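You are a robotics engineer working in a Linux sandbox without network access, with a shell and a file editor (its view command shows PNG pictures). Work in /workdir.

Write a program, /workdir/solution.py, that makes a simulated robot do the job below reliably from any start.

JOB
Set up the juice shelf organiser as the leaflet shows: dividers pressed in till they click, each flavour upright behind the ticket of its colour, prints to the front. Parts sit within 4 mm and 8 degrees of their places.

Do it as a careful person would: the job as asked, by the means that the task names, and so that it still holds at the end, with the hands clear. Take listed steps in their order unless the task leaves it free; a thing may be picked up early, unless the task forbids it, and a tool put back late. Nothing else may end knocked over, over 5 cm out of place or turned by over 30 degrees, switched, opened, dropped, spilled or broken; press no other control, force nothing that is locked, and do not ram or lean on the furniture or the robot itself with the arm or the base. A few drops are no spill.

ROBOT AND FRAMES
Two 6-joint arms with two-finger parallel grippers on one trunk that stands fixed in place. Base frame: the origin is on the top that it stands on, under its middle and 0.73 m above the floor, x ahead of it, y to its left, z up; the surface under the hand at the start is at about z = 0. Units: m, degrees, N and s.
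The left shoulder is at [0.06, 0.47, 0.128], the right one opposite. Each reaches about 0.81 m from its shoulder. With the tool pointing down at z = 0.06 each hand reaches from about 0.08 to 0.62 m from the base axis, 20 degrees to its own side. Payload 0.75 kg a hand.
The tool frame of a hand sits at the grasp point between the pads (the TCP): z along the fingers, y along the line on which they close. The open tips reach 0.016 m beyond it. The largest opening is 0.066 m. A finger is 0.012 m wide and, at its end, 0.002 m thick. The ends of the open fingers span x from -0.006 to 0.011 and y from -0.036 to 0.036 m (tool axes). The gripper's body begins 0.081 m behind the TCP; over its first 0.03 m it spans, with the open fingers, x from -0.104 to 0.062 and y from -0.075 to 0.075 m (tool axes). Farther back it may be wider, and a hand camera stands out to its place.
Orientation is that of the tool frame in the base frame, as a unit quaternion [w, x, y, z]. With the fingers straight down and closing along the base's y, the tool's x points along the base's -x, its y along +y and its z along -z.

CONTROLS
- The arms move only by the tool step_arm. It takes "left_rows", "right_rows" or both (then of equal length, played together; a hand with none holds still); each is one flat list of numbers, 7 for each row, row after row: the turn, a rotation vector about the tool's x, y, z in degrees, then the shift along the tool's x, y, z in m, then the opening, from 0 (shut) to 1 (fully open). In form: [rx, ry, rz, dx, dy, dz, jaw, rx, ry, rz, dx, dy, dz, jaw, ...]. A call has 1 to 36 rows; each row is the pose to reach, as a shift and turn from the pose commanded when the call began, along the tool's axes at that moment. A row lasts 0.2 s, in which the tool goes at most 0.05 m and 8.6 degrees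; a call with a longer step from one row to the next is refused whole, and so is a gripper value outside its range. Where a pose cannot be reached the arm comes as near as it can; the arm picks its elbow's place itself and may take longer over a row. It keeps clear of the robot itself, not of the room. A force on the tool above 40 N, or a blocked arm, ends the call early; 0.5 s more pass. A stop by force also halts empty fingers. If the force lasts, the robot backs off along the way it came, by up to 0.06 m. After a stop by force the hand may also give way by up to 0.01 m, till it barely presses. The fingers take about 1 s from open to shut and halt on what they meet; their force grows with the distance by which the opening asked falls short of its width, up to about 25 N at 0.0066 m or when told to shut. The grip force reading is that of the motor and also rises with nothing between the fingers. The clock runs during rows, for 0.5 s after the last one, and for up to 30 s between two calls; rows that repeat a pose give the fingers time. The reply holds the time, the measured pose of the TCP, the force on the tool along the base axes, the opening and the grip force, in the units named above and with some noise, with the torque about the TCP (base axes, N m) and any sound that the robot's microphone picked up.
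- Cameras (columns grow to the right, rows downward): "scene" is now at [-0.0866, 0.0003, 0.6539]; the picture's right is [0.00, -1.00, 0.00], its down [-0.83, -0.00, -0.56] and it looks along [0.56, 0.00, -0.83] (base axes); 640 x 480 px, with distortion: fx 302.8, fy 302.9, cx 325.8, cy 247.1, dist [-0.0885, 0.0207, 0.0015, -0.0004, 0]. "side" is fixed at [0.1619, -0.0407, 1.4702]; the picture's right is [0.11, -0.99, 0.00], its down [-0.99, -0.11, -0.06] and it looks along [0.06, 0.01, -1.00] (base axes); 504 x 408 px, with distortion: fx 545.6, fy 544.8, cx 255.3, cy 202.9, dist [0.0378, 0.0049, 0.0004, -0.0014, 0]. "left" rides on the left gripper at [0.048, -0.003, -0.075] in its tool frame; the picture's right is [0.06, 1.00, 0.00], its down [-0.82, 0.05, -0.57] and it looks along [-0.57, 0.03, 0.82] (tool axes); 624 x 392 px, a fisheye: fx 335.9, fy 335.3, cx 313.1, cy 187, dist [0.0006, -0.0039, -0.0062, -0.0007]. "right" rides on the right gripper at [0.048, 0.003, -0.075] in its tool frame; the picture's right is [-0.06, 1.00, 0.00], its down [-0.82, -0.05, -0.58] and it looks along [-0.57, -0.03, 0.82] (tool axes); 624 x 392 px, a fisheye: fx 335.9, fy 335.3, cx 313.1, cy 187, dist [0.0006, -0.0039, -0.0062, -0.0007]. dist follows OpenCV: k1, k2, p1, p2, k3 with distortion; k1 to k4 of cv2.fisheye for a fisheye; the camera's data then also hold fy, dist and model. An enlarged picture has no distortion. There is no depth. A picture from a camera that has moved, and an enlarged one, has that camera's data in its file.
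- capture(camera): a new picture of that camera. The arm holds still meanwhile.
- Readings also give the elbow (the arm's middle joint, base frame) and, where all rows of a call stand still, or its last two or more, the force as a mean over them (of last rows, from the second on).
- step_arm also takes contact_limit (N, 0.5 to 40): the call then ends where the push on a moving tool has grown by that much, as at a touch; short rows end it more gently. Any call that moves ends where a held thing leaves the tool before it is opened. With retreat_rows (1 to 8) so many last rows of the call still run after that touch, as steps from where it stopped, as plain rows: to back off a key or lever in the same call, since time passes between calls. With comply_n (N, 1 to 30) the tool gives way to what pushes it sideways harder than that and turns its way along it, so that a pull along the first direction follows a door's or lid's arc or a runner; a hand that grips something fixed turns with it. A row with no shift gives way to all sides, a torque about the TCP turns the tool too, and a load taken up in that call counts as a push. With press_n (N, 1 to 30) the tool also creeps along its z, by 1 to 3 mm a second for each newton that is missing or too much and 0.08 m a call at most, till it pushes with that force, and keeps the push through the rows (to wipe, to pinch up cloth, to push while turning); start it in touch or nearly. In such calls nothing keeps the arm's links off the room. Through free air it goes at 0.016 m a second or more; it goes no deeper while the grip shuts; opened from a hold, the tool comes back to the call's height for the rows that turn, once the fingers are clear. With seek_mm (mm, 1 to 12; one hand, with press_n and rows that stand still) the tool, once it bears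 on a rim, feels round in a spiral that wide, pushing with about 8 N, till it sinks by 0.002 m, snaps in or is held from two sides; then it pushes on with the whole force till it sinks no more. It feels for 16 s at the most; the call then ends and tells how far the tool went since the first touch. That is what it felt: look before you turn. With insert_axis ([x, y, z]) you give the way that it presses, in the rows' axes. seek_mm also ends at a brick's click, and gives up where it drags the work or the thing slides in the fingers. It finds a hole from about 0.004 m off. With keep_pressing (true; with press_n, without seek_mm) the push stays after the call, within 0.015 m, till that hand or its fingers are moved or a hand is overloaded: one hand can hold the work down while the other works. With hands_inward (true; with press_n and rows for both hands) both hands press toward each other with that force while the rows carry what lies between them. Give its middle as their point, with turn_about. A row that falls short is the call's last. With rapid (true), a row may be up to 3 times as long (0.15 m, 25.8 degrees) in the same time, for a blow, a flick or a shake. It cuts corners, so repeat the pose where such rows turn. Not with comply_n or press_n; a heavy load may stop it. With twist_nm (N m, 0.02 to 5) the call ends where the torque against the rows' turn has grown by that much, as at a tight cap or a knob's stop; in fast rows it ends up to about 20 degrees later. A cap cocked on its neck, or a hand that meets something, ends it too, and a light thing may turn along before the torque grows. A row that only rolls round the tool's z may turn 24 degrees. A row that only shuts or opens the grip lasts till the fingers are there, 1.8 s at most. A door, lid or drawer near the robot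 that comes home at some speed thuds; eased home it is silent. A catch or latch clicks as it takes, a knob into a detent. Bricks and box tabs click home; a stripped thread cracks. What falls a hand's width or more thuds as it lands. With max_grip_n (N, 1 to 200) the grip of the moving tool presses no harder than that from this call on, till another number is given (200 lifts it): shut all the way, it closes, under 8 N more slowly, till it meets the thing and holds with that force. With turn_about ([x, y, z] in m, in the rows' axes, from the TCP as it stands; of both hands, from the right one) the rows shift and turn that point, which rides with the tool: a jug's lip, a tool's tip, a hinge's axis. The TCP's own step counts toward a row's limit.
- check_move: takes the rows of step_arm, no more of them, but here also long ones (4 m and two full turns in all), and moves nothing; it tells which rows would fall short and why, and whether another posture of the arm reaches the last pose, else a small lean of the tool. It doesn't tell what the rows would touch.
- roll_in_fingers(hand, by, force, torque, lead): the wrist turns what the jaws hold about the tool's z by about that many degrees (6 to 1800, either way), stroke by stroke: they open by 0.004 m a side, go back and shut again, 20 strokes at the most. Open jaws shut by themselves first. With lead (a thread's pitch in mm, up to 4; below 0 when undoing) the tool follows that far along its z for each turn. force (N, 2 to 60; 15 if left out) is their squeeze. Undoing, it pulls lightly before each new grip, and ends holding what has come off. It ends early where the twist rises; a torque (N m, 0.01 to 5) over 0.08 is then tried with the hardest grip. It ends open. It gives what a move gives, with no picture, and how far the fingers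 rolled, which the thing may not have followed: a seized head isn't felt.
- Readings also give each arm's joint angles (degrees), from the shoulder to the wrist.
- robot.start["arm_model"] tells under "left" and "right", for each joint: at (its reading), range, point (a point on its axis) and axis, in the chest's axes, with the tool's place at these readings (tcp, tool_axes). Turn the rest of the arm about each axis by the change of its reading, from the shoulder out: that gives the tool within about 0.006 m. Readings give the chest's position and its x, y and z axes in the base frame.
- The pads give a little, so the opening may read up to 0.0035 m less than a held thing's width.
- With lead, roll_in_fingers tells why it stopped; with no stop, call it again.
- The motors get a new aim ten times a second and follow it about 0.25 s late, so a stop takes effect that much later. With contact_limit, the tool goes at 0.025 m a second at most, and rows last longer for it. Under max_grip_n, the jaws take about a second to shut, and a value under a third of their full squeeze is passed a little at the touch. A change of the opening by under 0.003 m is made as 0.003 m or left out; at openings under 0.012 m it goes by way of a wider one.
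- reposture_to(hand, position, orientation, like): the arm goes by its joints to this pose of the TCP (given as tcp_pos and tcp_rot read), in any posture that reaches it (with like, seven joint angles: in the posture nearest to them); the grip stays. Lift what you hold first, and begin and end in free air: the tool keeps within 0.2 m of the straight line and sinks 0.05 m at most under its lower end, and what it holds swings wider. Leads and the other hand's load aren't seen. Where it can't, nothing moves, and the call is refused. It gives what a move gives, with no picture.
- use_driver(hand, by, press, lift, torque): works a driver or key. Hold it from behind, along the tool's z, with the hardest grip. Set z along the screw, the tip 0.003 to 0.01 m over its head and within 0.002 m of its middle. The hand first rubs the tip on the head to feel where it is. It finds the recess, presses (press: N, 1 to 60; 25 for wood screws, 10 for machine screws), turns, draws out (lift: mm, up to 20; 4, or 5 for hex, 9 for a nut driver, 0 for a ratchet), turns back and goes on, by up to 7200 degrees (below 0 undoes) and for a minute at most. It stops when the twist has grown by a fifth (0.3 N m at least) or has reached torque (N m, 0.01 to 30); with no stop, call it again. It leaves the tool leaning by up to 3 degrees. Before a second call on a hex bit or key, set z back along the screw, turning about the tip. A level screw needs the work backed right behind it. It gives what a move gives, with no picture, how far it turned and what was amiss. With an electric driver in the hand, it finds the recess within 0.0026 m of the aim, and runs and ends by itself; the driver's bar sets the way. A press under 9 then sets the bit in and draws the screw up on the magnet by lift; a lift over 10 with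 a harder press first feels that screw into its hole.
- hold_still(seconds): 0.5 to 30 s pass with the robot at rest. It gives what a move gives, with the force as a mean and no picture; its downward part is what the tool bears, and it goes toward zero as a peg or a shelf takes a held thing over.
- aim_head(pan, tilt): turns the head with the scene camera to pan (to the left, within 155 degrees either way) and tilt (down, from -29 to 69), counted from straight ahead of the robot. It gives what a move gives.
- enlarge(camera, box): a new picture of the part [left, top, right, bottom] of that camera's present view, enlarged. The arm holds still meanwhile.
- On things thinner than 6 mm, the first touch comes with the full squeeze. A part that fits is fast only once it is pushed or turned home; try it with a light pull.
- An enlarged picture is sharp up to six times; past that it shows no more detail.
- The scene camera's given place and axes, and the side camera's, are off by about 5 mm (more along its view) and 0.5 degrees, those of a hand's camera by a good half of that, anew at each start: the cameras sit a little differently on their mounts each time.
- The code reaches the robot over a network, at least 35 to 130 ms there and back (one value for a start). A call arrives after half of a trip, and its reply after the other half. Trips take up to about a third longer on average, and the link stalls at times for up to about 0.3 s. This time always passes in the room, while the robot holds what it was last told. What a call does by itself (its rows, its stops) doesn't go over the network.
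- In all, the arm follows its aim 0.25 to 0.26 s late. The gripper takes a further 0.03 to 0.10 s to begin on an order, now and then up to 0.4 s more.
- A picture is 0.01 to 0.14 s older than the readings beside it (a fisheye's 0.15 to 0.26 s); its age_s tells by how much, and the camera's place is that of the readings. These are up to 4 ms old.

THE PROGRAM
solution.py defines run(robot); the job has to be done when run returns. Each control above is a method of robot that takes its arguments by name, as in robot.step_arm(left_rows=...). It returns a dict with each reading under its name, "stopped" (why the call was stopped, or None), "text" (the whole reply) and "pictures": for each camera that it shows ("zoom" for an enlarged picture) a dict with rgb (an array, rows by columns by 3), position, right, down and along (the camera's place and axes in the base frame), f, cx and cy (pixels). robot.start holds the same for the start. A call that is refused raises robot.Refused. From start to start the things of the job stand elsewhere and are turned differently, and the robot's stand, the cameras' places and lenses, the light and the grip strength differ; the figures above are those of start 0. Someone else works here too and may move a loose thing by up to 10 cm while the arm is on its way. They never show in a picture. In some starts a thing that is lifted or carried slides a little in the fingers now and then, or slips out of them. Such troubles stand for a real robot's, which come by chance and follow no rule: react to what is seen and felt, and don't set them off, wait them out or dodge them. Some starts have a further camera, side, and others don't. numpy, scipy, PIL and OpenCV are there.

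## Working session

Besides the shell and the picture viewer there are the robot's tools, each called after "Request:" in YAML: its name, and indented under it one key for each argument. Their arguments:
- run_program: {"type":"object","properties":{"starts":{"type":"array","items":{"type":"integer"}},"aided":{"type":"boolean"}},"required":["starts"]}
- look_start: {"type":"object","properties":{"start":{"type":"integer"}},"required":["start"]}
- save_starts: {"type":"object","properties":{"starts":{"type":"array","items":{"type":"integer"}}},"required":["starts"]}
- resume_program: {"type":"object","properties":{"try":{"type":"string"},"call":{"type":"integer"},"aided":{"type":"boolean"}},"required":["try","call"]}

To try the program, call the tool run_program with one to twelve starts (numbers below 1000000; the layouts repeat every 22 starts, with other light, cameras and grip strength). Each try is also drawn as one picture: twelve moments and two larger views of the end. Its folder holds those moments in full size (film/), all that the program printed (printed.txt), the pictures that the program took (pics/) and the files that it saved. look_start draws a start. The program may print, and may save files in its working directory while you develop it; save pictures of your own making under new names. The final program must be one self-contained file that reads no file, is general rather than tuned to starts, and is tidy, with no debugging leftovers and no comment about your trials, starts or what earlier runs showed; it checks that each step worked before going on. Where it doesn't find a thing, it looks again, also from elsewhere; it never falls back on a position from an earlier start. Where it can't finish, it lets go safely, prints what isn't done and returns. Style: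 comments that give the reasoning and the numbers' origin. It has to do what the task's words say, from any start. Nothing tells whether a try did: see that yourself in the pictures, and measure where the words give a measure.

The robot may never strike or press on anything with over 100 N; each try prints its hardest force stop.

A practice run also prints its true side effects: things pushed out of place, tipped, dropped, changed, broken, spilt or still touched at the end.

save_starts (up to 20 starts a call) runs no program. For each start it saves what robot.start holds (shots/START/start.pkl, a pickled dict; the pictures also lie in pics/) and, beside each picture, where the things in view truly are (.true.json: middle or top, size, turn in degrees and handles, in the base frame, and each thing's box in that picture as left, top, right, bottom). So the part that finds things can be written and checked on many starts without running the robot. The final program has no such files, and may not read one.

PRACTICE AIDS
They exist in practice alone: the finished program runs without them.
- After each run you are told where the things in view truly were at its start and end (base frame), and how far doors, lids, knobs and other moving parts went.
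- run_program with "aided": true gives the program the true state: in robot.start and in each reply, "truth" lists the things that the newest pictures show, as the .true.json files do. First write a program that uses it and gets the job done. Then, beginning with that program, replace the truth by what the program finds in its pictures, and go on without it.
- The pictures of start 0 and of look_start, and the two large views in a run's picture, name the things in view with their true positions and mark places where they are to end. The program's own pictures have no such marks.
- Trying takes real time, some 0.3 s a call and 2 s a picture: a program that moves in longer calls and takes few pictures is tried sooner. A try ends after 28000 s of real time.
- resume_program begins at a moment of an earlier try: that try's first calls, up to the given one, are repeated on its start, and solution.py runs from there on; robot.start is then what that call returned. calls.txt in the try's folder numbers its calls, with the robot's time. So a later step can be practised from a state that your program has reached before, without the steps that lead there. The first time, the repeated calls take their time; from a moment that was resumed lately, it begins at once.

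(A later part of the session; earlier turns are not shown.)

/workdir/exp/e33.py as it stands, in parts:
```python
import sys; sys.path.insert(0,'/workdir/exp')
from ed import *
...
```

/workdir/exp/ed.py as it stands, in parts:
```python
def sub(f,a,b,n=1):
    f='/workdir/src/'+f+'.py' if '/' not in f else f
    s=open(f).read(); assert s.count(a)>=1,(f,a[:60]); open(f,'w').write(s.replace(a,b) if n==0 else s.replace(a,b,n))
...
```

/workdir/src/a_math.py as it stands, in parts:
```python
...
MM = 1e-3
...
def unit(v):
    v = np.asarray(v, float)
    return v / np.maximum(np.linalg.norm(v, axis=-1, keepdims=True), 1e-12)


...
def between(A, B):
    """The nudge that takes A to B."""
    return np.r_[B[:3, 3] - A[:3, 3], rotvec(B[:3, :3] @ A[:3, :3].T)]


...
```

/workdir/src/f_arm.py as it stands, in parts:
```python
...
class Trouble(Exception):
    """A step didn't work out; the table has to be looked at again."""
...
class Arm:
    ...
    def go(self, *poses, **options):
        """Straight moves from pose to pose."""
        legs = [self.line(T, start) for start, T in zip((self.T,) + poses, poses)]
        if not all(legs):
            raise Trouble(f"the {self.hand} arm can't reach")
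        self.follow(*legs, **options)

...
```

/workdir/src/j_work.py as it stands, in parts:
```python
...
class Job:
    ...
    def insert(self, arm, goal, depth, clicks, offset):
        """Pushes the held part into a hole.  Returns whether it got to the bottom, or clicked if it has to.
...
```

```bash
cd /workdir && cat src/f_arm.py
```

```text
# ------------------------------------------------------------------ the arms
# Joint angles are counted as the right arm reads them: waist, shoulder, elbow, forearm roll, wrist bend, tool roll.

UPPER, FORE, HAND = np.array([0.06, 0, 0.3]), 0.3, 0.2  # link lengths, from robot.start["arm_model"]
FULL_OPENING = 66 * MM
PADS = np.array([3.5, 0, 13]) * MM  # where the fingertips bear, in the tool's frame
# The joints' ranges less a few degrees.  The elbow and the wrist stay bent, since they are singular when straight.
LOW, HIGH = np.radians([(-170, -98, 22, -168, 12, -171), (170, 66, 168, 168, 120, 171)])


class Trouble(Exception):
    """A step didn't work out; the table has to be looked at again."""


def links(q):
    """The poses of the upper arm, the forearm, the wrist and the tool, from the shoulder."""
    waist = turn(EZ, q[0])
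    upper = waist @ turn(EY, q[1])
    fore = upper @ pose(rot(EY * q[2]), UPPER)
    wrist = fore @ pose(rot(EZ * q[3]), FORE * EZ) @ pose(rot(EY * q[4])) @ shift(z=HAND)
    return upper, fore, wrist, wrist @ turn(EZ, q[5])


def joints_for(T):
    """The joint angles that put the tool at a pose, or at each of an array of poses, from the shoulder.
    Out of reach, the elbow comes out straight."""
    x, y, z = (T[..., k, 3] - HAND * T[..., k, 2] for k in range(3))
    upper, slant = math.hypot(*UPPER), math.atan2(UPPER[0], UPPER[2])
    bend = np.arccos(np.clip((x * x + y * y + z * z - upper ** 2 - FORE ** 2) / (2 * upper * FORE), -1, 1))
    waist = np.arctan2(y, x)
    pitch = np.arctan2(np.hypot(x, y), z) - np.arctan2(FORE * np.sin(bend), upper + FORE * np.cos(bend)) + bend
    cw, sw, cp, sp = (f(a)[..., None] for a in (waist, pitch) for f in (np.cos, np.sin))
    # The rows of the tool's orientation in the forearm's frame.
    outward = cw * T[..., 0, :3] + sw * T[..., 1, :3]
    u, v, w = cp * outward - sp * T[..., 2, :3], cw * T[..., 1, :3] - sw * T[..., 0, :3], sp * outward + cp * T[..., 2, :3]
    return np.stack([waist, pitch - bend - slant, bend + slant, np.arctan2(v[..., 2], u[..., 2]),
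                     np.arccos(np.clip(w[..., 2], -1, 1)), np.arctan2(w[..., 1], -w[..., 0])], -1)


def loads(q, payload=0.0):
    """The moments of the links' weights on each joint, in kg m."""
    upper, fore, wrist, tool = links(q)
    elbow, centre = fore[:3, 3], apply(tool, -HAND * EZ)
    masses = ((elbow / 2, 0.8), ((elbow + centre) / 2, 0.8), (apply(tool, (-0.02, 0, -0.11)), 0.9),
              (tool[:3, 3], payload))
    hinges = ((0 * EZ, EZ), (0 * EZ, upper[:3, 1]), (elbow, upper[:3, 1]), (centre, fore[:3, 2]),
              (centre, wrist[:3, 1]), (centre, tool[:3, 2]))
    out = np.zeros(6)
    for k, (point, axis) in enumerate(hinges):
        lever = sum(mass * (place - point) for place, mass in masses[min(max(k - 1, 0), 2):])
        out[k] = lever[0] * axis[1] - lever[1] * axis[0]
    return out


def filled_in(path, step):
    return np.vstack([np.linspace(a, b, 2 + int(np.abs(b - a).max() / step))[:-1] for a, b in zip(path, path[1:])] +
                     [path[-1]])


def paced(path, speed):
    """The joint angles for each row along a path, at up to `speed` m/s and easing in and out."""
    fine = filled_in(path, 4 * DEG)
    tools = [links(q)[3] for q in fine]
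    # In rows of 0.2 s; turning is paced as if the tool swung a point 0.27 m away.
    along = np.r_[0, np.cumsum([max(d, 0.27 * a) / (0.2 * speed) + 1e-9 for d, a in map(apart, tools, tools[1:])])]
    count = math.ceil(along[-1]) + 3
    pace = np.minimum(np.minimum(np.arange(1, count + 1) / 2, (np.arange(count, 0, -1) / 4) ** 1.5), 1)
    stops = along[-1] * np.cumsum(pace) / pace.sum()
    return np.array([np.interp(stops, along, column) for column in fine.T]).T


def hand_bodies(T, opening):
    fingers = [Body(FINGERS[side], T @ shift(y=side * opening / 2)) for side in (-1, 1)]
    return fingers + [Body(PALM, T, margin=3 * MM)]


class Arm:
    """One arm: where its tool truly is for given readings, and how to bring the readings to wanted values."""
    # How far the motors give under a moment (per kg m), and half of the dead band that friction makes.
    SAG = np.radians([0, 1.7, 0.85, 4, 4, 10])
    BAND = np.radians([0.12, 0.95, 0.4, 0.13, 0.2, 0.2])
    # Spreads of the unknowns: the joints' zeros, the shoulder's place and lean, the links' bending, the tool's seat.
    SPREAD = np.r_[[3 * DEG] * 6, 12 * MM, 12 * MM, 4 * MM, [0.3 * DEG] * 2, [0.8 * DEG] * 4, [MM] * 3, [0.3 * DEG] * 2]

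    def __init__(self, robot, hand):
        self.robot, self.hand, self.side = robot, hand, 1 if hand == "left" else -1
        self.shoulder = shift(*np.add(robot.start["arm_model"][hand]["point"][1], robot.start["chest position"]))
        self.errors, self.sightings = np.zeros(len(self.SPREAD)), []
        self.local = np.eye(4)  # what the last picture showed the model to be off by
        self.camera_error = np.eye(4)
        self.jaw, self.clicked = 1.0, False
        self.held = self.grip = None
        self.way_out = []  # poses that lead back into free air
        self.lead = np.c_[np.zeros(6), self.BAND]  # for each joint: a steady offset, and the dead band
        self.doubt = np.array([np.diag([(0.3 * band) ** 2] * 2) for band in self.BAND])
        self.way = np.zeros(6)
        self.take(robot.start)
        self.aim, self.in_step = self.read, False
        self.fisheye = robot.start["pictures"][hand]
        self.fisheye_mount = inv(self.read) @ camera_pose(self.fisheye)

    def take(self, reply):
        self.reply = reply
        self.clicked |= any(line.startswith("heard") and ("snap" in line or "click" in line)
                            for line in reply["text"].splitlines())
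        self.read = pose(Rotation.from_quat(np.roll(reply[self.hand + "_tcp_rot"], -1)).as_matrix(),
                         reply[self.hand + "_tcp_pos"])
        self.q = joints_for(inv(self.shoulder) @ self.read)
        self.opening = reply[self.hand + "_gripper_width"]

    # -- the model

    def parts(self, errors=None):
        e = self.errors if errors is None else errors
        base = self.shoulder @ pose(rot((e[9], e[10], 0)), e[6:9])
        return base, e[:6], np.r_[0, e[11:15], 0], pose(rot((e[18], e[19], 0)), e[15:18])

    def modelled(self, q, errors=None):
        base, zeros, bending, seat = self.parts(errors)
        return base @ links(q + zeros + bending * loads(q))[3] @ seat

    def tool_at(self, q):
        return self.local @ self.modelled(q)

    @property
    def T(self):
        return self.tool_at(self.q)

    def joints(self, T):
        """The readings at which the tool is truly at T, or None if they are out of range."""
        base, zeros, bending, seat = self.parts()
        true = joints_for(inv(self.local @ base) @ T @ inv(seat))
        q = true - zeros - bending * loads(true - zeros)
        return q if (q >= LOW).all() and (q <= HIGH).all() and true[2] > LOW[2] - 3 * DEG else None

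    def spare(self, poses):
        """For an array of the tool's poses, about how far the joints are from the ends of their ranges."""
        base, zeros, _, _ = self.parts()
        true = joints_for(inv(base) @ poses)
        return np.minimum(np.minimum(true - zeros - LOW, HIGH - true + zeros).min(-1), true[..., 2] - LOW[2] + 3 * DEG)

    def learn(self, q, T, covariance):
        """Adds a sighting of the tool at T for the readings q, and fits the model to all sightings."""
        floor = np.diag([0.25 * MM] * 3 + [0.08 * DEG] * 3) ** 2  # what the model can't describe
        self.sightings.append((q, T, np.linalg.cholesky(np.linalg.inv(covariance + floor)).T))

        def misfit(x):
            return np.concatenate([x] + [W @ between(T, self.modelled(q, x * self.SPREAD)) for q, T, W in self.sightings])

        self.errors = least_squares(misfit, self.errors / self.SPREAD, loss="soft_l1", f_scale=2, max_nfev=12).x * self.SPREAD
        self.local = np.eye(4)

    def arm_bodies(self, q):
        base, zeros, _, _ = self.parts()
        return [Body(shape, base @ T, margin=8 * MM) for shape, T in zip((UPPER_ARM, FOREARM, WRIST), links(q + zeros))]

    def bodies(self):
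        """All of the arm as it is now, with its pedestal and what it holds."""
        pedestal = Body(PEDESTAL, shift(*self.parts()[0][:2, 3]), margin=3 * MM)
        load = [self.load.at(self.T @ self.load.T)] if self.held else []
        return [pedestal] + self.arm_bodies(self.q) + hand_bodies(self.T, self.opening) + load

    @property
    def load(self):
        """What it holds, in the tool's frame."""
        return self.held and self.held.at(inv(self.grip.tool))

    # -- moving

    def aim_for(self, q, way, push=0.0):
        """The pose to command so that the joints come to rest at q, having moved the given way (-1 to 1).
        A push (N) counts as a load that pulls up.  Merely aiming lower would shove outward with half of it."""
        payload = (0.2 if self.held and self.held.shape is CARTON else 0.0) - push / 9.81
        return self.shoulder @ links(q - self.SAG * loads(q, payload) + self.lead[:, 0] + self.lead[:, 1] * way)[3]

    def play(self, aims, **options):
        """Commands the poses, one to a row, and returns why it was stopped, if it was."""
        steps = [self.aim]
        for T in aims:
            d = between(steps[-1], T)
            count = math.ceil(max(np.linalg.norm(d[:3]) / 0.048, np.linalg.norm(d[3:]) / (8.3 * DEG), 1))
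            steps += [nudge(T, d * (k + 1 - count) / count) for k in range(count)]
        for first in range(1, len(steps), 36):
            moves = [inv(self.aim) @ T for T in steps[first:first + 36]]
            rows = [float(x) for D in moves for x in (*rotvec(D) / DEG, *D[:3, 3], self.jaw)]
            self.take(self.robot.step_arm(**{self.hand + "_rows": rows}, **options))
            self.aim = steps[first + len(moves) - 1]
            if self.reply["stopped"]:
                # The robot has changed its commanded pose by an unknown amount; the readings are the best guess.
                self.way = np.zeros(6)
                self.aim, self.in_step = self.aim_for(self.q, self.way), False
                self.doubt[:, 0, 0] += self.BAND ** 2
                return self.reply["stopped"]
        return None

    def reposture(self, q):
        """Goes by the joints, which also makes the robot's commanded pose known again."""
        self.lead[:, 0], self.way = 0, np.zeros(6)
        T = self.aim_for(q, self.way)
        like = np.insert(np.degrees(q) * [-self.side, 1, 1, -self.side, 1, -self.side], 2, 0)
        self.take(self.robot.reposture_to(hand=self.hand, position=T[:3, 3].tolist(), like=like.tolist(),
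                                          orientation=np.roll(Rotation.from_matrix(T[:3, :3]).as_quat(), 1).tolist()))
        self.aim, self.in_step = T, not self.reply["stopped"]

    def follow(self, *legs, speed=0.18, free=True, push=None):
        """Moves along paths of joint angles.  Each joint is led by its dead band while it moves, and let go to the
        band's middle at the end, or it would creep on.  In free air the lead is learned from where it ends.
        With a push (N) the tool isn't let go, but ends bearing straight down that hard."""
        start, aims, last = self.q, [], self.q
        for q in [q for leg, first in zip(legs, [start] + [leg[-1] for leg in legs]) for q in paced([first, *leg], speed)]:
            self.way, last = np.clip(self.way + (q - last) / (0.03 * DEG), -1, 1), q
            aims.append(self.aim_for(q, self.way))
        way = self.way
        if push is None:
            self.way = np.zeros(6)
            aims += aims[-1:] * 2 + [self.aim_for(last, self.way)]
        else:
            aims += [self.aim_for(last, way, push * share) for share in (0.25, 0.5, 0.75, 1, 1)]
        stopped = self.play(aims)
        if stopped:
            raise Trouble(stopped)
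        for k in np.flatnonzero(np.abs(way) > 0.99) if free else ():
            self.doubt[k, 0, 0] += (self.BAND[k] * min(0.25, 0.06 + 0.5 * np.abs(last - start).max())) ** 2
            h = np.array([1, way[k]])
            gain = self.doubt[k] @ h / (h @ self.doubt[k] @ h + (0.02 * DEG + 0.04 * self.BAND[k]) ** 2)
            self.lead[k] += gain * np.clip(last[k] - self.q[k], -self.BAND[k], self.BAND[k])
            self.lead[k, 1] = np.clip(self.lead[k, 1], 0.3 * self.BAND[k], 1.8 * self.BAND[k])
            self.doubt[k] -= np.outer(gain, h @ self.doubt[k])

    def line(self, T, start=None):
        """The joint path of a straight move to T, or None if some of it is out of reach."""
        start = self.T if start is None else start
        d = between(start, T)
        count = 1 + int(max(np.linalg.norm(d[:3]) / 0.012, np.linalg.norm(d[3:]) / (6 * DEG)))
        path = [self.joints(nudge(start, d * (k + 1) / count)) for k in range(count)]
        if any(q is None for q in path) or np.abs(np.diff(path, axis=0)).max(initial=0) > 40 * DEG:
            return None
        return path

    def go(self, *poses, **options):
        """Straight moves from pose to pose."""
        legs = [self.line(T, start) for start, T in zip((self.T,) + poses, poses)]
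        if not all(legs):
            raise Trouble(f"the {self.hand} arm can't reach")
        self.follow(*legs, **options)

    def edge_to(self, T):
        """A straight move in among things.  Friction hides a touch from the force reading, so it goes by stages and
        ends if the tool falls behind.  The arm gives 1 mm to 1.4 N, so one stage can build up 20 N at most."""
        start, d = self.T, between(self.T, T)
        count = 1 + int(np.linalg.norm(d[:3]) / 0.014)
        for k in range(count):
            stage = nudge(start, d * (k + 1) / count)
            self.go(stage, speed=0.04)
            if between(self.T, stage)[:3] @ unit(d[:3]) > 6 * MM:
                raise Trouble(f"the {self.hand} hand has met something")

    def settle(self, T, within=MM):
        """Corrects the tool's place till the readings put it at T; height counts half.  Each move scatters by
        about 0.6 mm, so there is no use in asking for less."""
        for _ in range(4):
            d, q = between(self.T, T), self.joints(T)
            if q is None or np.linalg.norm(d[:3] * [1, 1, 0.5]) < within and np.linalg.norm(d[3:]) < 0.5 * DEG:
                break
            self.follow([q], speed=0.05)

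    def fingers(self, opening, newtons=200):
        self.jaw = float(np.clip(opening / FULL_OPENING, 0, 1))
        self.play([self.aim] * 2, max_grip_n=newtons)

    # -- its camera

    def picture(self, point=None, radius=0.0):
        """An enlarged picture around a point, or of the widest square.  Its rig is the tool, as the model has it."""
        height, width = self.fisheye["rgb"].shape[:2]
        middle, half = np.array([width, height]) / 2, height / 2
        if point is not None:
            c = apply(inv(self.T @ self.camera_error @ self.fisheye_mount), point)
            # In a fisheye, the distance from the middle of the picture is the angle from its axis.
            middle = (unit(c[:2]) * math.atan2(math.hypot(*c[:2]), c[2]) * self.fisheye["f"] +
                      [self.fisheye["cx"], self.fisheye["cy"]])
            half = np.clip(math.atan2(radius, np.linalg.norm(c)) * self.fisheye["f"], 60, half)
        zoom = self.robot.enlarge(camera=self.hand, box=box_around(middle, half, half, width, height))["pictures"]["zoom"]
        # The joints creep, and the camera's place is a fresh reading of them.
        self.q = joints_for(inv(self.shoulder) @ camera_pose(zoom) @ inv(self.fisheye_mount))
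        return View(zoom["rgb"], zoom["f"], (zoom["cx"], zoom["cy"]), Rig(self.modelled(self.q)),
                    self.camera_error @ self.fisheye_mount)


def box_around(middle, half_width, half_height, width, height):
    u, v = np.clip(middle, (half_width, half_height), (width - half_width, height - half_height))
    return [round(float(x)) for x in (u - half_width, v - half_height, u + half_width, v + half_height)]
```

```bash
cd /workdir && grep -n -B7 -A1 'met something' runs/031_start40/log.txt | cut -c1-190 | head -44; echo; ./lg 031_start40 645 700 | cut -c1-190
```

```text
2-30 62 calibrated left 6 [1.1 -0.5 0.3 -3.0 0.8 0.4] cam [-2.3 1.0 3.6 0.0 -0.0 -0.1]
3-45 106 calibrated right 6 [0.2 0.3 -0.2 0.7 -0.1 1.5] cam [5.1 2.3 -7.9 -0.1 -0.2 0.4]
4-47 113 -- snap
5-49 123  look_at orange carton [1.1 2.3 -2.3 1.9 -1.8 0.4] share 0.48
6-49 123 grip left orange carton [390.6 -64.8 20.0] at [0.0 0.0 64.0] w 46 lean 50 open 64
7-56 138  gripped 46.2 [0.4 -0.2 0.1 0.2 -0.0 -0.1]
8-60 150  in_hand orange carton [-0.1 0.5 2.4 1.8 0.0 -0.1] share 0.58 views 1 open 46.2 [8.7 -144.9 75.2] TRUE [9.7 -145.5 76.0] yaw 155 tilt 3
9:63 156 PRINT Looking again: the left hand has met something
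10-63 156 -- snap
--
152-348 776 -- snap
153-350 784  look tray [-0.6 -0.8 0.0 0.0 0.0 0.2] local [-0.2 0.2 -0.0 0.2 0.1 -0.0] sup 0.91 222
154-350 784  look_at orange ticket [-0.3 -0.8 -0.1 0.0 0.0 0.2] share 0.79
155-350 784 grip left orange ticket [249.9 315.6 30.9] at [0.0 0.0 32.0] w 4 lean 0 open 22
156-356 796  gripped 2.7 [-0.2 0.3 0.6 -0.1 0.2 -0.3]
157-359 806  look deck [1.5 -1.0 0.0 0.0 0.0 -0.1] local [-0.2 0.1 -2.7 0.1 0.1 -0.0] sup 0.80 459
158-359 806  in_hand orange ticket [0.4 -0.0 -0.0 -0.0 -0.4 0.1] share 0.71 views 1 open 2.7 [67.3 -85.0 63.3] TRUE [67.7 -86.2 61.0] yaw 0 tilt 1
159:364 818 PRINT Looking again: the left hand has met something
160-364 818 -- snap
161-378 828 survey missing []
162-378 828 -- snap
163-380 838  look deck [0.1 -0.6 0.0 0.0 0.0 -0.1] local [0.3 0.1 0.6 0.1 -0.2 -0.0] sup 0.76 453
164-380 838  in_hand orange ticket [0.0 -0.0 0.0 -0.0 0.0 -0.0] share 0.69 views 1 open 2.7 [66.7 -84.5 53.7] TRUE [66.7 -86.1 55.0] yaw 0 tilt 0
165:384 848 PRINT Looking again: the left hand has met something
166-384 848 -- snap
167-398 858 survey missing []
168-398 858 -- snap
169-400 867  look deck [0.3 0.8 0.0 0.0 0.0 -0.1] local [0.2 0.2 0.0 0.1 -0.2 0.0] sup 0.81 440
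170-400 867  in_hand orange ticket [0.0 0.0 -0.0 0.0 0.0 -0.0] share 0.70 views 1 open 2.7 [65.9 -87.1 55.7] TRUE [65.7 -87.1 56.0] yaw 0 tilt 0
171:404 877 PRINT Looking again: the left hand has met something
172-404 877 -- snap

649 1406    f 2 [0.1 0.5 -0.5 0.2 -0.1 -0.2] [1.8 1.2 6.6]
651 1408  look deck [-0.2 0 0 0 0 -0.1] local [0.3 0 0.1 0 -0.1 0] sup 0.67 204
654 1415    f 2 [-0.8 -0.6 1.1 0.1 0 -0.3] [6.0 10.3 -1.0]
656 1417  look deck [0.9 -0.2 0 0 0 0.1] local [0.5 -0.9 0.3 -0.4 -0.2 0.1] sup 0.69 213
656 1417  lower orange carton True [302.5 3.2 16.0] lean 10 [0.4 -1.0 0.6 0.1 0.4 -0.2] [66.2 -42.6 76.6] TRUE [66.4 -44.0 77.0] yaw -1 tilt
659 1421  look deck [-0.9 0 0 0 0 0.2] local [0.9 0.1 -0.1 0 -0.3 0] sup 0.73 117
660 1421  sight 0.59 2
662 1428  look deck [-0.8 1.0 0 0 0 -0.3] local [-0.7 0.2 -0.1 0.1 0.1 -0.1] sup 0.84 167
663 1428  sight 0.58 2
663 1428  check front orange carton False 3.0 mm 0.7 deg [66.8 -43.7 76.1] TRUE [66.4 -44.0 76.0] yaw -1 tilt 0
665 1434  look deck [0.5 -1.1 0 0 0 0.2] local [0.7 0.1 -0.2 0 -0.2 0] sup 0.73 114
665 1434  look_at orange carton [0.4 -0.4 0.5 0 0.1 -0.8] share 04
665 1434 grip right orange carton [302.8 1.5 76.6] at [0.0 0 99.0] w 46 lean 10 open 54
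671 1447  gripped 46.2 [-0.1 0.9 -1.2 0 -0.1 0.1]
674 1453  look deck [0.6 0 0 0 0 -0.1] local [0.4 0.1 -0.4 0 -0.1 0] sup 0.74 285
675 1453  in_hand orange carton [0.3 0.1 -1.0 0 -0.2 -1.3] share 0.44 views 2 open 46.2 [67.3 -60.8 128.0] TRUE [67.8 -62.1 128.0] yaw 0 til
683 1474    f 2 [0.3 1.6 -0.3 0.3 -0.1 -0.1] [2.1 4.4 5.1]
685 1476  look deck [-0.1 0.1 0 0 0 -0.2] local [0.4 -0.3 0 -0.1 -0.2 0] sup 0.70 211
690 1487    f 2 [-1.2 -0.4 1.7 0.1 0 0] [0.9 2.3 1.7]
692 1489  look deck [0.7 -0.1 0 0 0 0.2] local [0.6 -1.0 0.9 -0.4 -0.2 0.1] sup 0.68 228
692 1489  lower orange carton True [302.6 2.9 16.0] lean 10 [-0.4 -1.4 1.3 -0.1 0.4 0] [65.5 -43.0 77.3] TRUE [66.3 -45.0 79.0] yaw 1 tilt 0
695 1493  look deck [-1.5 0.2 0 0 0 0.2] local [0.6 0.4 -0.1 0.1 -0.2 0] sup 0.70 128
696 1493  sight 0.55 2
698 1500  look deck [-0.2 -0.1 0 0 0 -0.4] local [-1.0 0 -1.0 0.1 0.2 -0.1] sup 0.83 166
699 1500  sight 0.61 2
699 1500  check front orange carton False 3.5 mm 1.0 deg [66.1 -44.5 76.0] TRUE [66.3 -45.0 76.0] yaw 1 tilt 0
```

View /workdir/runs/031_start40/film.png

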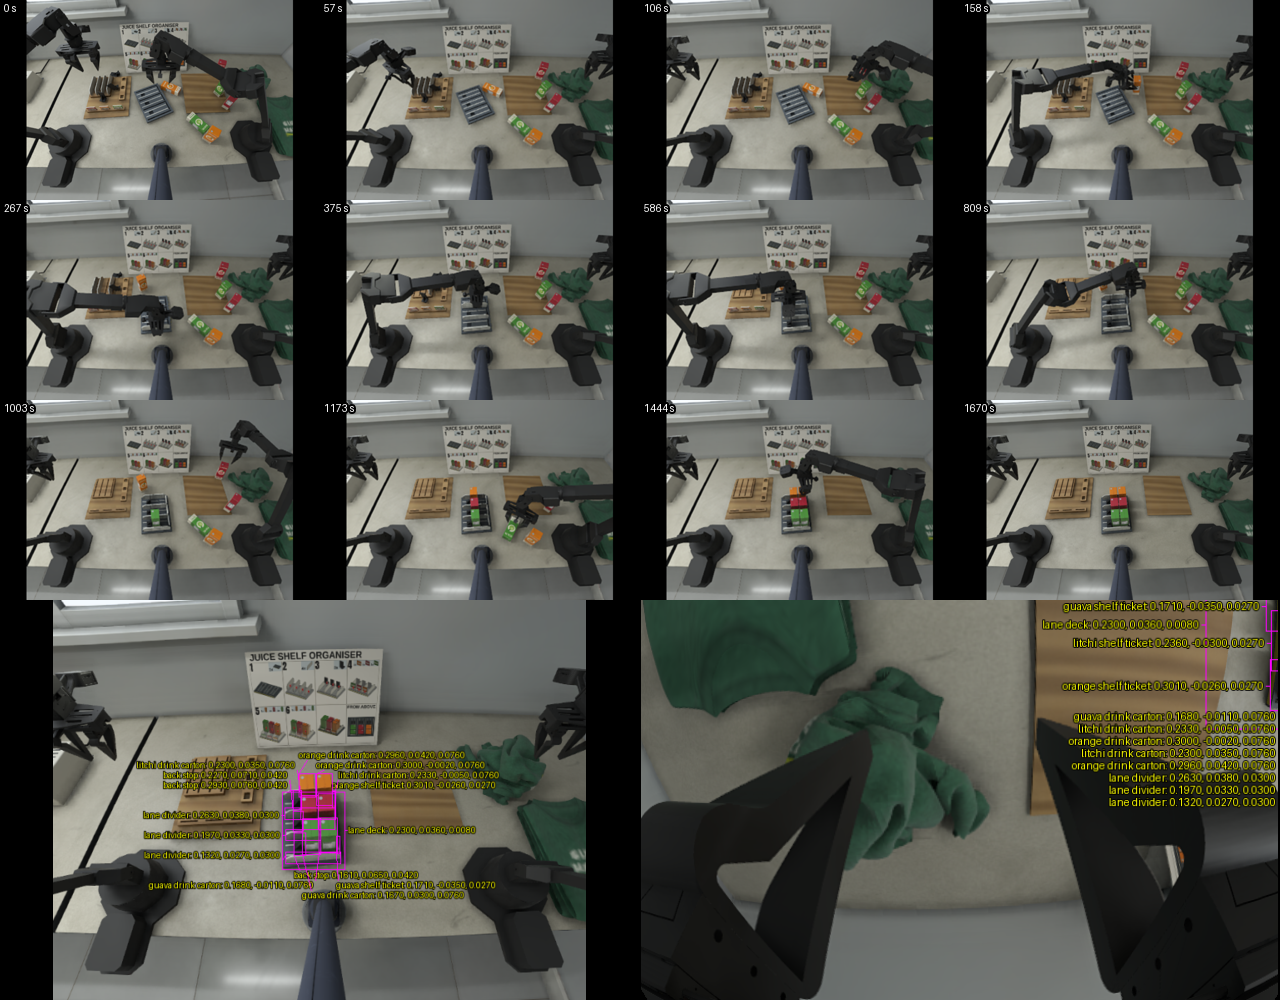

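```bash
cd /workdir && cat exp/ed.py && cat > exp/e34.py <<'EOF'
import sys; sys.path.insert(0,'/workdir/exp'); from ed import *
sub('f_arm','''        ends if the tool falls behind.  The arm gives 1 mm to 1.4 N, so one stage can build up 20 N at most."""''',
'''        ends if the tool stays behind when told twice.  The arm gives 1 mm to 1.4 N, so that builds up 30 N at most."""''')
sub('f_arm','''            self.go(stage, speed=0.04)
            if between(self.T, stage)[:3] @ unit(d[:3]) > 6 * MM:
                raise Trouble(f"the {self.hand} hand has met something")
''','''            for _ in range(2):
                self.go(stage, speed=0.04)
                if between(self.T, stage)[:3] @ unit(d[:3]) < 6 * MM:
                    break
            else:
                raise Trouble(f"the {self.hand} hand has met something")
''')
EOF
python3 exp/e34.py; sed -n '/^def tints/,/^def covered/p' src/d_find.py
```

```text
def sub(f,a,b,n=1):
    f='/workdir/src/'+f+'.py' if '/' not in f else f
    s=open(f).read(); assert s.count(a)>=1,(f,a[:60]); open(f,'w').write(s.replace(a,b) if n==0 else s.replace(a,b,n))
def cut(f,a,b,new):
    f='/workdir/src/'+f+'.py' if '/' not in f else f
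    s=open(f).read(); i=s.index(a); j=s.index(b,i) if b else len(s); open(f,'w').write(s[:i]+new+s[j:])
def tints(view):
    """How much each pixel looks like each flavour, like wood, and like a black back stop (0 to 1)."""
    if "tints" not in view.made:
        image = cv2.GaussianBlur(view.rgb.astype(np.float32) + 1, (0, 0), 1.0)
        # White is the colour of the bright, dull pixels, which are mostly the top's.
        few = image[::5, ::5]
        dull = few[cv2.cvtColor(few, cv2.COLOR_RGB2HSV)[..., 1] < 0.25]
        dull = dull if len(dull) > 50 else few.reshape(-1, 3)
        white = np.median(dull[dull.sum(1) >= np.percentile(dull.sum(1), 65)], axis=0)
        hue, rich, light = cv2.split(cv2.cvtColor(image / white, cv2.COLOR_RGB2HSV))

        def above(x, middle, width):
            return np.clip((x - middle) / width + 0.5, 0, 1)

        def hues(middle, half):
            return above(half, np.abs((hue - middle + 180) % 360 - 180), 8)

        # Wood has the hue of the orange cartons; they are richer by 0.3, whatever the camera makes of both.
        warm = hues(32, 17) * above(rich, 0.22, 0.08)
        wood = rich[(warm > 0.5) & (rich < 0.66)]
        orange = above(rich, (np.median(wood) if len(wood) > 0.02 * rich.size else 0.46) + 0.22, 0.08)
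        lit = above(light, 0.4, 0.15)
        view.made["tints"] = dict(
            guava=hues(103, 25) * above(rich, 0.33, 0.1) * lit, litchi=hues(350, 20) * above(rich, 0.42, 0.1) * lit,
            orange=warm * orange * above(light, 0.55, 0.15), wood=warm * (1 - orange),
            stop=(1 - above(light, 0.42, 0.16)) * (1 - hues(150, 50) * above(rich, 0.25, 0.1)) *
            (1 - above(rich * light, 0.11, 0.05)))
    return view.made["tints"]


def silhouette(view, body, canvas, value=1, scale=1.0, origin=(0, 0)):
    for solid in body.shape.solids:
        points = apply(body.T, solid.core + 0.7 * solid.radius * np.sign(solid.core - solid.middle))
        if apply(inv(view.T), points)[:, 2].min() > 5 * MM:
            uv = (view.project(points) - origin) * scale
            cv2.fillConvexPoly(canvas, cv2.convexHull(np.round(uv * 8).astype(np.int32)), value, shift=3)
    return canvas


def gaps_under(points, supports):
    """How far each point is from the top or the nearest of the supports; below zero if it is sunk in."""
    gaps, middle = points[:, 2], points.mean(0)
    for body in supports:
        if np.linalg.norm(body.middle - middle) < body.shape.size + 0.08:
            inside = apply(inv(body.T), points)
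            for socket in body.shape.sockets:  # nothing bears in there
                inside[(np.abs(inside - socket)[:, :2] < (10 * MM, 13 * MM)).all(1), 2] = 1
            for solid in body.shape.solids:
                under = solid.planes[:, 2] < -0.9 if body.shape.size > 0.1 else np.zeros(len(solid.planes), bool)
                gaps = np.minimum(gaps, depth_in(solid.planes[~under], inside))
    return gaps


def rests(body, supports, spread=0.5 * MM):
    return [body], lambda T: gaps_under(apply(T, body.shape.rim), supports).min(keepdims=True) / spread


def turns_about_z(ups, step, span=360):
    """Orientations in which each of the given directions of a thing points up."""
    out = []
    for up in unit(ups):
        axis = np.cross(up, EZ)
        R = rot((unit(axis) if np.linalg.norm(axis) > 1e-6 else EX) * math.acos(up[2]))
        out += [rot(EZ * a) @ R for a in np.radians(np.arange(0, span, step))]
    return np.array(out)


def all_round(count):
    k = np.arange(count) + 0.5
    z, angle = 1 - 2 * k / count, k * math.pi * (3 - math.sqrt(5))
    return np.c_[np.sqrt(1 - z * z) * np.cos(angle), np.sqrt(1 - z * z) * np.sin(angle), z]


def face_ups(shape):
    """The up directions of a thing that stands, or lies on a broad face of its hull."""
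    hull = ConvexHull(np.vstack([solid.core for solid in shape.solids]))
    areas = {}
    for simplex, plane in zip(hull.simplices, hull.equations):
        a, b, c = hull.points[simplex]
        key = tuple(np.round(-plane[:3], 2) + 0.0)
        areas[key] = areas.get(key, 0) + np.linalg.norm(np.cross(b - a, c - a)) / 2
    return np.array([key for key, area in areas.items() if area > 450 * MM * MM or key[2] == 1])


@functools.lru_cache(maxsize=None)
def attitudes(shape):
    """The orientations to try for a loose thing, and which of them are rests on a flat top.  Leaning on something,
    a thing mostly keeps one of its edges on the top, so it is tipped about one of its own axes."""
    flat = turns_about_z(face_ups(shape), 5)
    angles = np.radians(np.arange(0, 360, 12))
    tipped = [math.cos(a) * u + math.sin(a) * v for a in angles for u, v in ((EZ, EX), (EZ, EY))]
    leaning = turns_about_z(tipped if shape is not STOP else np.vstack([tipped, all_round(60)]), 12)
    return np.vstack([flat, leaning]), np.arange(len(flat) + len(leaning)) < len(flat)


def marks_of(shape):
    """Points on a shape with their normals, and whether each has the thing's tint (1) or not (0)."""
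    return CARTON_MARKS if shape is CARTON else np.c_[shape.skin[::5], np.ones(len(shape.skin[::5]))]


@functools.lru_cache(maxsize=None)
def aspects(shape):
    """How a shape looks from 300 directions: 60 points on its edges (place, tangent, outward, shade, length, whether
    plain) and 24 on its faces (place, tint), and the area that it covers."""
    sights, edges, faces, areas = all_round(300), [], [], []
    body, marks = Body(shape, shift(z=1)), marks_of(shape)
    for sight in sights:
        eye = body.middle + 0.5 * sight
        camera = pose(turns_about_z([-sight], 360)[0].T, eye)
        view = View(np.zeros((400, 400, 3), np.uint8), 1000, (200, 200), Rig(camera))
        line = Outline(view, body, [], gap=3)
        pick = np.searchsorted(np.cumsum(line.length), (np.arange(60) + 0.5) / 60 * line.length.sum())
        edges.append(np.c_[line.points - body.middle, line.tangent, line.across, line.shade,
                           np.full(len(line), line.length.sum() / 60), line.plain][pick])
        seen = np.maximum(marks[:, 3:6] @ sight, 0) * ~hidden(apply(body.T, marks[:, :3]), eye, [body])
        pick = np.searchsorted(np.cumsum(seen), (np.arange(24) + 0.5) / 24 * seen.sum())
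        faces.append(np.c_[marks[:, :3] - shape.middle, marks[:, 6]][pick])
        areas.append(silhouette(view, body, view.rgb[..., 0].copy()).sum() * (0.5 / 1000) ** 2)
    return sights, np.array(edges), np.array(faces), np.array(areas)


# Evidence for a pose is counted in metres of edge.  Any line meets some edge by chance, which is taken off: more for
# outlines, which have to show, than for creases, which may not.  A square centimetre of the right tint is worth 1 cm.
CHANCE_PLAIN, CHANCE_CREASE, TINT_WORTH = 0.42, 0.3, 100.0


def match_aspects(view, shape, like, unseen, seed, level, count):
    """The poses near the pixel `seed`, on a support at the height `level`, in which a shape's edges and tint best
    meet the picture's.  Pixels that are `unseen` count for nothing."""
    turns, flat = attitudes(shape)
    sights, edges, faces, areas = aspects(shape)
    play, half = 13, 40  # in cells, of which 22 make the shape's radius
    cell = shape.size / 22 * view.f / apply(inv(view.T), view.on_level(seed, level + 0.5 * shape.size))[2]
    grid = np.stack(np.meshgrid(*[np.arange(-half, half, 0.5) * cell] * 2), -1) + seed
    maps = edge_maps(lookup(view.level(max(0.8, round(0.35 * cell, 1))), grid), 0.04).reshape(24, *grid.shape[:2])
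    maps = np.array([cv2.blur(cv2.dilate(m, np.ones((3, 3))), (3, 3))[::2, ::2] for m in maps]) - CHANCE_PLAIN
    tint = cv2.blur(lookup(like, grid), (3, 3))[::2, ::2] - 0.5
    maps = np.concatenate([maps, maps[::2] + CHANCE_PLAIN - CHANCE_CREASE, [-tint, tint]])
    maps *= (1 - lookup(unseen, grid[::2, ::2])) * view.shows(grid[::2, ::2])
    windows = np.lib.stride_tricks.sliding_window_view(maps, (2 * play + 1,) * 2, axis=(1, 2))

    lowest = np.einsum("nj,pj->np", turns[:, 2], shape.corners - shape.middle).min(1)
    middles = view.on_level(np.tile(seed, (len(turns), 1)), level - lowest)
    nearest = (np.einsum("nij,ni->nj", turns, view.T[:3, 3] - middles) @ sights.T).argmax(1)
    edges, faces = edges[nearest], faces[nearest]

    def placed(local):
        return view.project(np.einsum("nij,npj->npi", turns, local) + middles[:, None])

    uv = placed(edges[..., :3])
    normal = (placed(edges[..., :3] + MM * edges[..., 3:6]) - uv)[..., ::-1] * [1, -1]
    normal *= np.where(((placed(edges[..., :3] + MM * edges[..., 6:9]) - uv) * normal).sum(2) < 0, -1, 1)[..., None]
    bins = edge_bins(normal.reshape(-1, 2), edges[..., 9].ravel()).reshape(uv.shape[:2])
    channels = np.c_[np.where(edges[..., 11] > 0, 2 * bins + (edges[..., 9] != 0), 24 + bins), 36 + faces[..., 3]]
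    worth = np.c_[edges[..., 10], np.repeat(areas[nearest, None] * TINT_WORTH / 24, 24, 1)].astype(np.float32)
    cells = np.round((np.hstack([uv, placed(faces[..., :3])]) - seed) / cell + half - play).astype(int)
    cells = cells.clip(0, windows.shape[1] - 1)
    score = np.zeros((len(turns), 2 * play + 1, 2 * play + 1), np.float32)
    for channel, weight, (u, v) in zip(channels.astype(int).T, worth.T, cells.transpose(1, 2, 0)):
        score += weight[:, None, None] * windows[channel, v, u]

    poses, score = [], score.reshape(len(turns), -1)
    for group, most in ((flat, count // 2), (~flat, count)):
        for k in np.flatnonzero(group)[np.argsort(-score[group].max(1))[:60]]:
            v, u = divmod(score[k].argmax(), 2 * play + 1)
            middle = view.on_level(seed + (np.array([u, v]) - play) * cell, level - lowest[k])
            T = pose(turns[k], middle - turns[k] @ shape.middle)
            if len(poses) < most and not any(alike(shape, T, other) for other in poses):
                poses.append(T)
    return poses


def alike(shape, A, B):
    """Whether two poses of a shape look much the same.  All but a back stop look the same when turned about."""
    twins = [B] if shape is STOP else [B, B @ turn(EZ, math.pi)]
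    return any(np.abs(apply(A, shape.corners) - apply(T, shape.corners)).max() < 0.25 * shape.size for T in twins)


def tint_agreement(view, body, others):
    """The share of a thing's seen face that has the tint that it should have, and the share that is seen."""
    marks = marks_of(body.shape)
    points, eye = apply(body.T, marks[:, :3]), view.T[:3, 3]
    facing = np.maximum((marks[:, 3:6] @ body.T[:3, :3].T * unit(eye - points)).sum(1), 0)
    facing *= ~hidden(points, eye, [body])
    uv = view.project(points)
    seen = facing * view.shows(uv) * ~hidden(points, eye, [b for b in others if b is not body] + view.blockers)
    if seen.sum() < 1:
        return 0.5, 0.0
    agreed = 1 - np.abs(lookup(tints(view)[body.tint], uv[None])[0] - marks[:, 6])
    return agreed @ seen / seen.sum(), seen.sum() / facing.sum()


def evidence(views, body, others):
    """How much the pictures speak for a loose thing's pose, and that as a share of the most that they could."""
    total = most = 0.0
    for view in views:
        line = Outline(view, body, others, gap=3)
        if len(line):
            chance = np.where(line.plain, CHANCE_PLAIN, CHANCE_CREASE)
            within = max(1.3, 0.4 * MM * view.f / np.linalg.norm(body.middle - view.T[:3, 3]))
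            total += line.length @ (line.met(within) - chance)
            most += line.length @ (1 - chance)
            if body.tint == "new" or body.tint and body.shape is not TICKET:
                agreed, seen = tint_agreement(view, body, others)
                sights, _, _, areas = aspects(body.shape)
                area = seen * TINT_WORTH * areas[(sights @ body.T[:3, :3].T @ (view.T[:3, 3] - body.middle)).argmax()]
                total, most = total + area * (agreed - 0.5), most + area * 0.5
    return total, total / (most + 0.02)


def unsteadiness(body, supports):
    """How far a thing's middle is from standing over the points on which it touches, and how far it is sunk in."""
    points = apply(body.T, body.shape.rim)
    gaps = gaps_under(points, supports)
    touching = points[gaps < max(gaps.min(), 0) + 2.5 * MM, :2] - body.middle[:2]
    ways = np.array([(math.cos(a), math.sin(a)) for a in np.radians(np.arange(0, 360, 15))])
    return max(0.0, (touching @ ways.T).min(0).max() - 3 * MM) + max(0.0, abs(gaps.min()) - MM)


def settle_fit(views, body, others, supports, reaches=(8, 6, 4, 3, 3)):
    """Fits a loose thing's pose.  Returns its evidence, less some if it couldn't rest so, and its share."""
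    beliefs = [near_to(body, body.T, 8 * MM, 6 * DEG), rests(body, supports)]
    align(views, [body], others, [body], beliefs, reaches, most=220)
    total, share = evidence(views, body, others)
    return total - 5 * len(views) * min(unsteadiness(body, supports), 12 * MM), share


def level_at(place, supports):
    """The height of the broad support under a place."""
    return max([0.0] + [body.shape.solids[0].core[:, 2].max() for body in supports if body.shape.size > 0.1 and
                        depth_in(body.shape.solids[0].planes, apply(inv(body.T), [[*place[:2], 4 * MM]]))[0] < 0])


def rested(view, shape, T, supports):
    """The pose moved along the line of sight till it rests on the top or on a broad support."""
    sight = unit(apply(T, shape.middle) - view.T[:3, 3])
    for _ in range(3):
        gap = gaps_under(apply(T, shape.rim), [body for body in supports if body.shape.size > 0.1]).min()
        T = shift(*sight * gap / max(0.3, -sight[2])) @ T
    return T


def fit_near(view, shape, tint, seed, others, supports, unseen, count=12):
    """The likeliest poses of a loose thing at a pixel, best first, each with its evidence and share."""
    level = min(8 * MM, level_at(view.on_level(seed, 0.03), supports))
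    poses = [rested(view, shape, T, supports) for T in match_aspects(view, shape, tints(view)[tint], unseen, seed, level, count)]
    for flat in supports if shape is STOP else ():
        sunk = [flat.T @ shift(*socket) @ turn(EZ, a) for socket in flat.shape.sockets for a in (0, math.pi)]
        poses += [T for T in sunk if math.dist(view.on_level(seed, 0.045), apply(T, shape.middle)) < 0.035]
    bodies = [Body(shape, T, tint, tint) for T in poses]
    return sorted(((*settle_fit([view], body, others, supports), body) for body in bodies), key=lambda f: -f[0])


def seeds(view, like, size, floor):
    """The middles of patches of a tint that are about `size` across or more, the fullest first."""
    span = size * view.f / np.linalg.norm(view.on_level(view.size / 2, 0.03) - view.T[:3, 3])
    k = max(1, int(span / 10))
    small = cv2.GaussianBlur(cv2.resize(like, None, fx=1 / k, fy=1 / k, interpolation=cv2.INTER_AREA), (0, 0),
                             0.42 * span / k)
    small = small - 0.7 * cv2.GaussianBlur(small, (0, 0), 1.2 * span / k)  # wide patches are something else
    tops = np.argwhere((small == cv2.dilate(small, np.ones((9, 9)))) & (small > floor))
    return [(k * (np.array([u, v]) + 0.5) - 0.5) for v, u in tops[np.argsort(-small[tuple(tops.T)])]]


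def covered(view, bodies):
```

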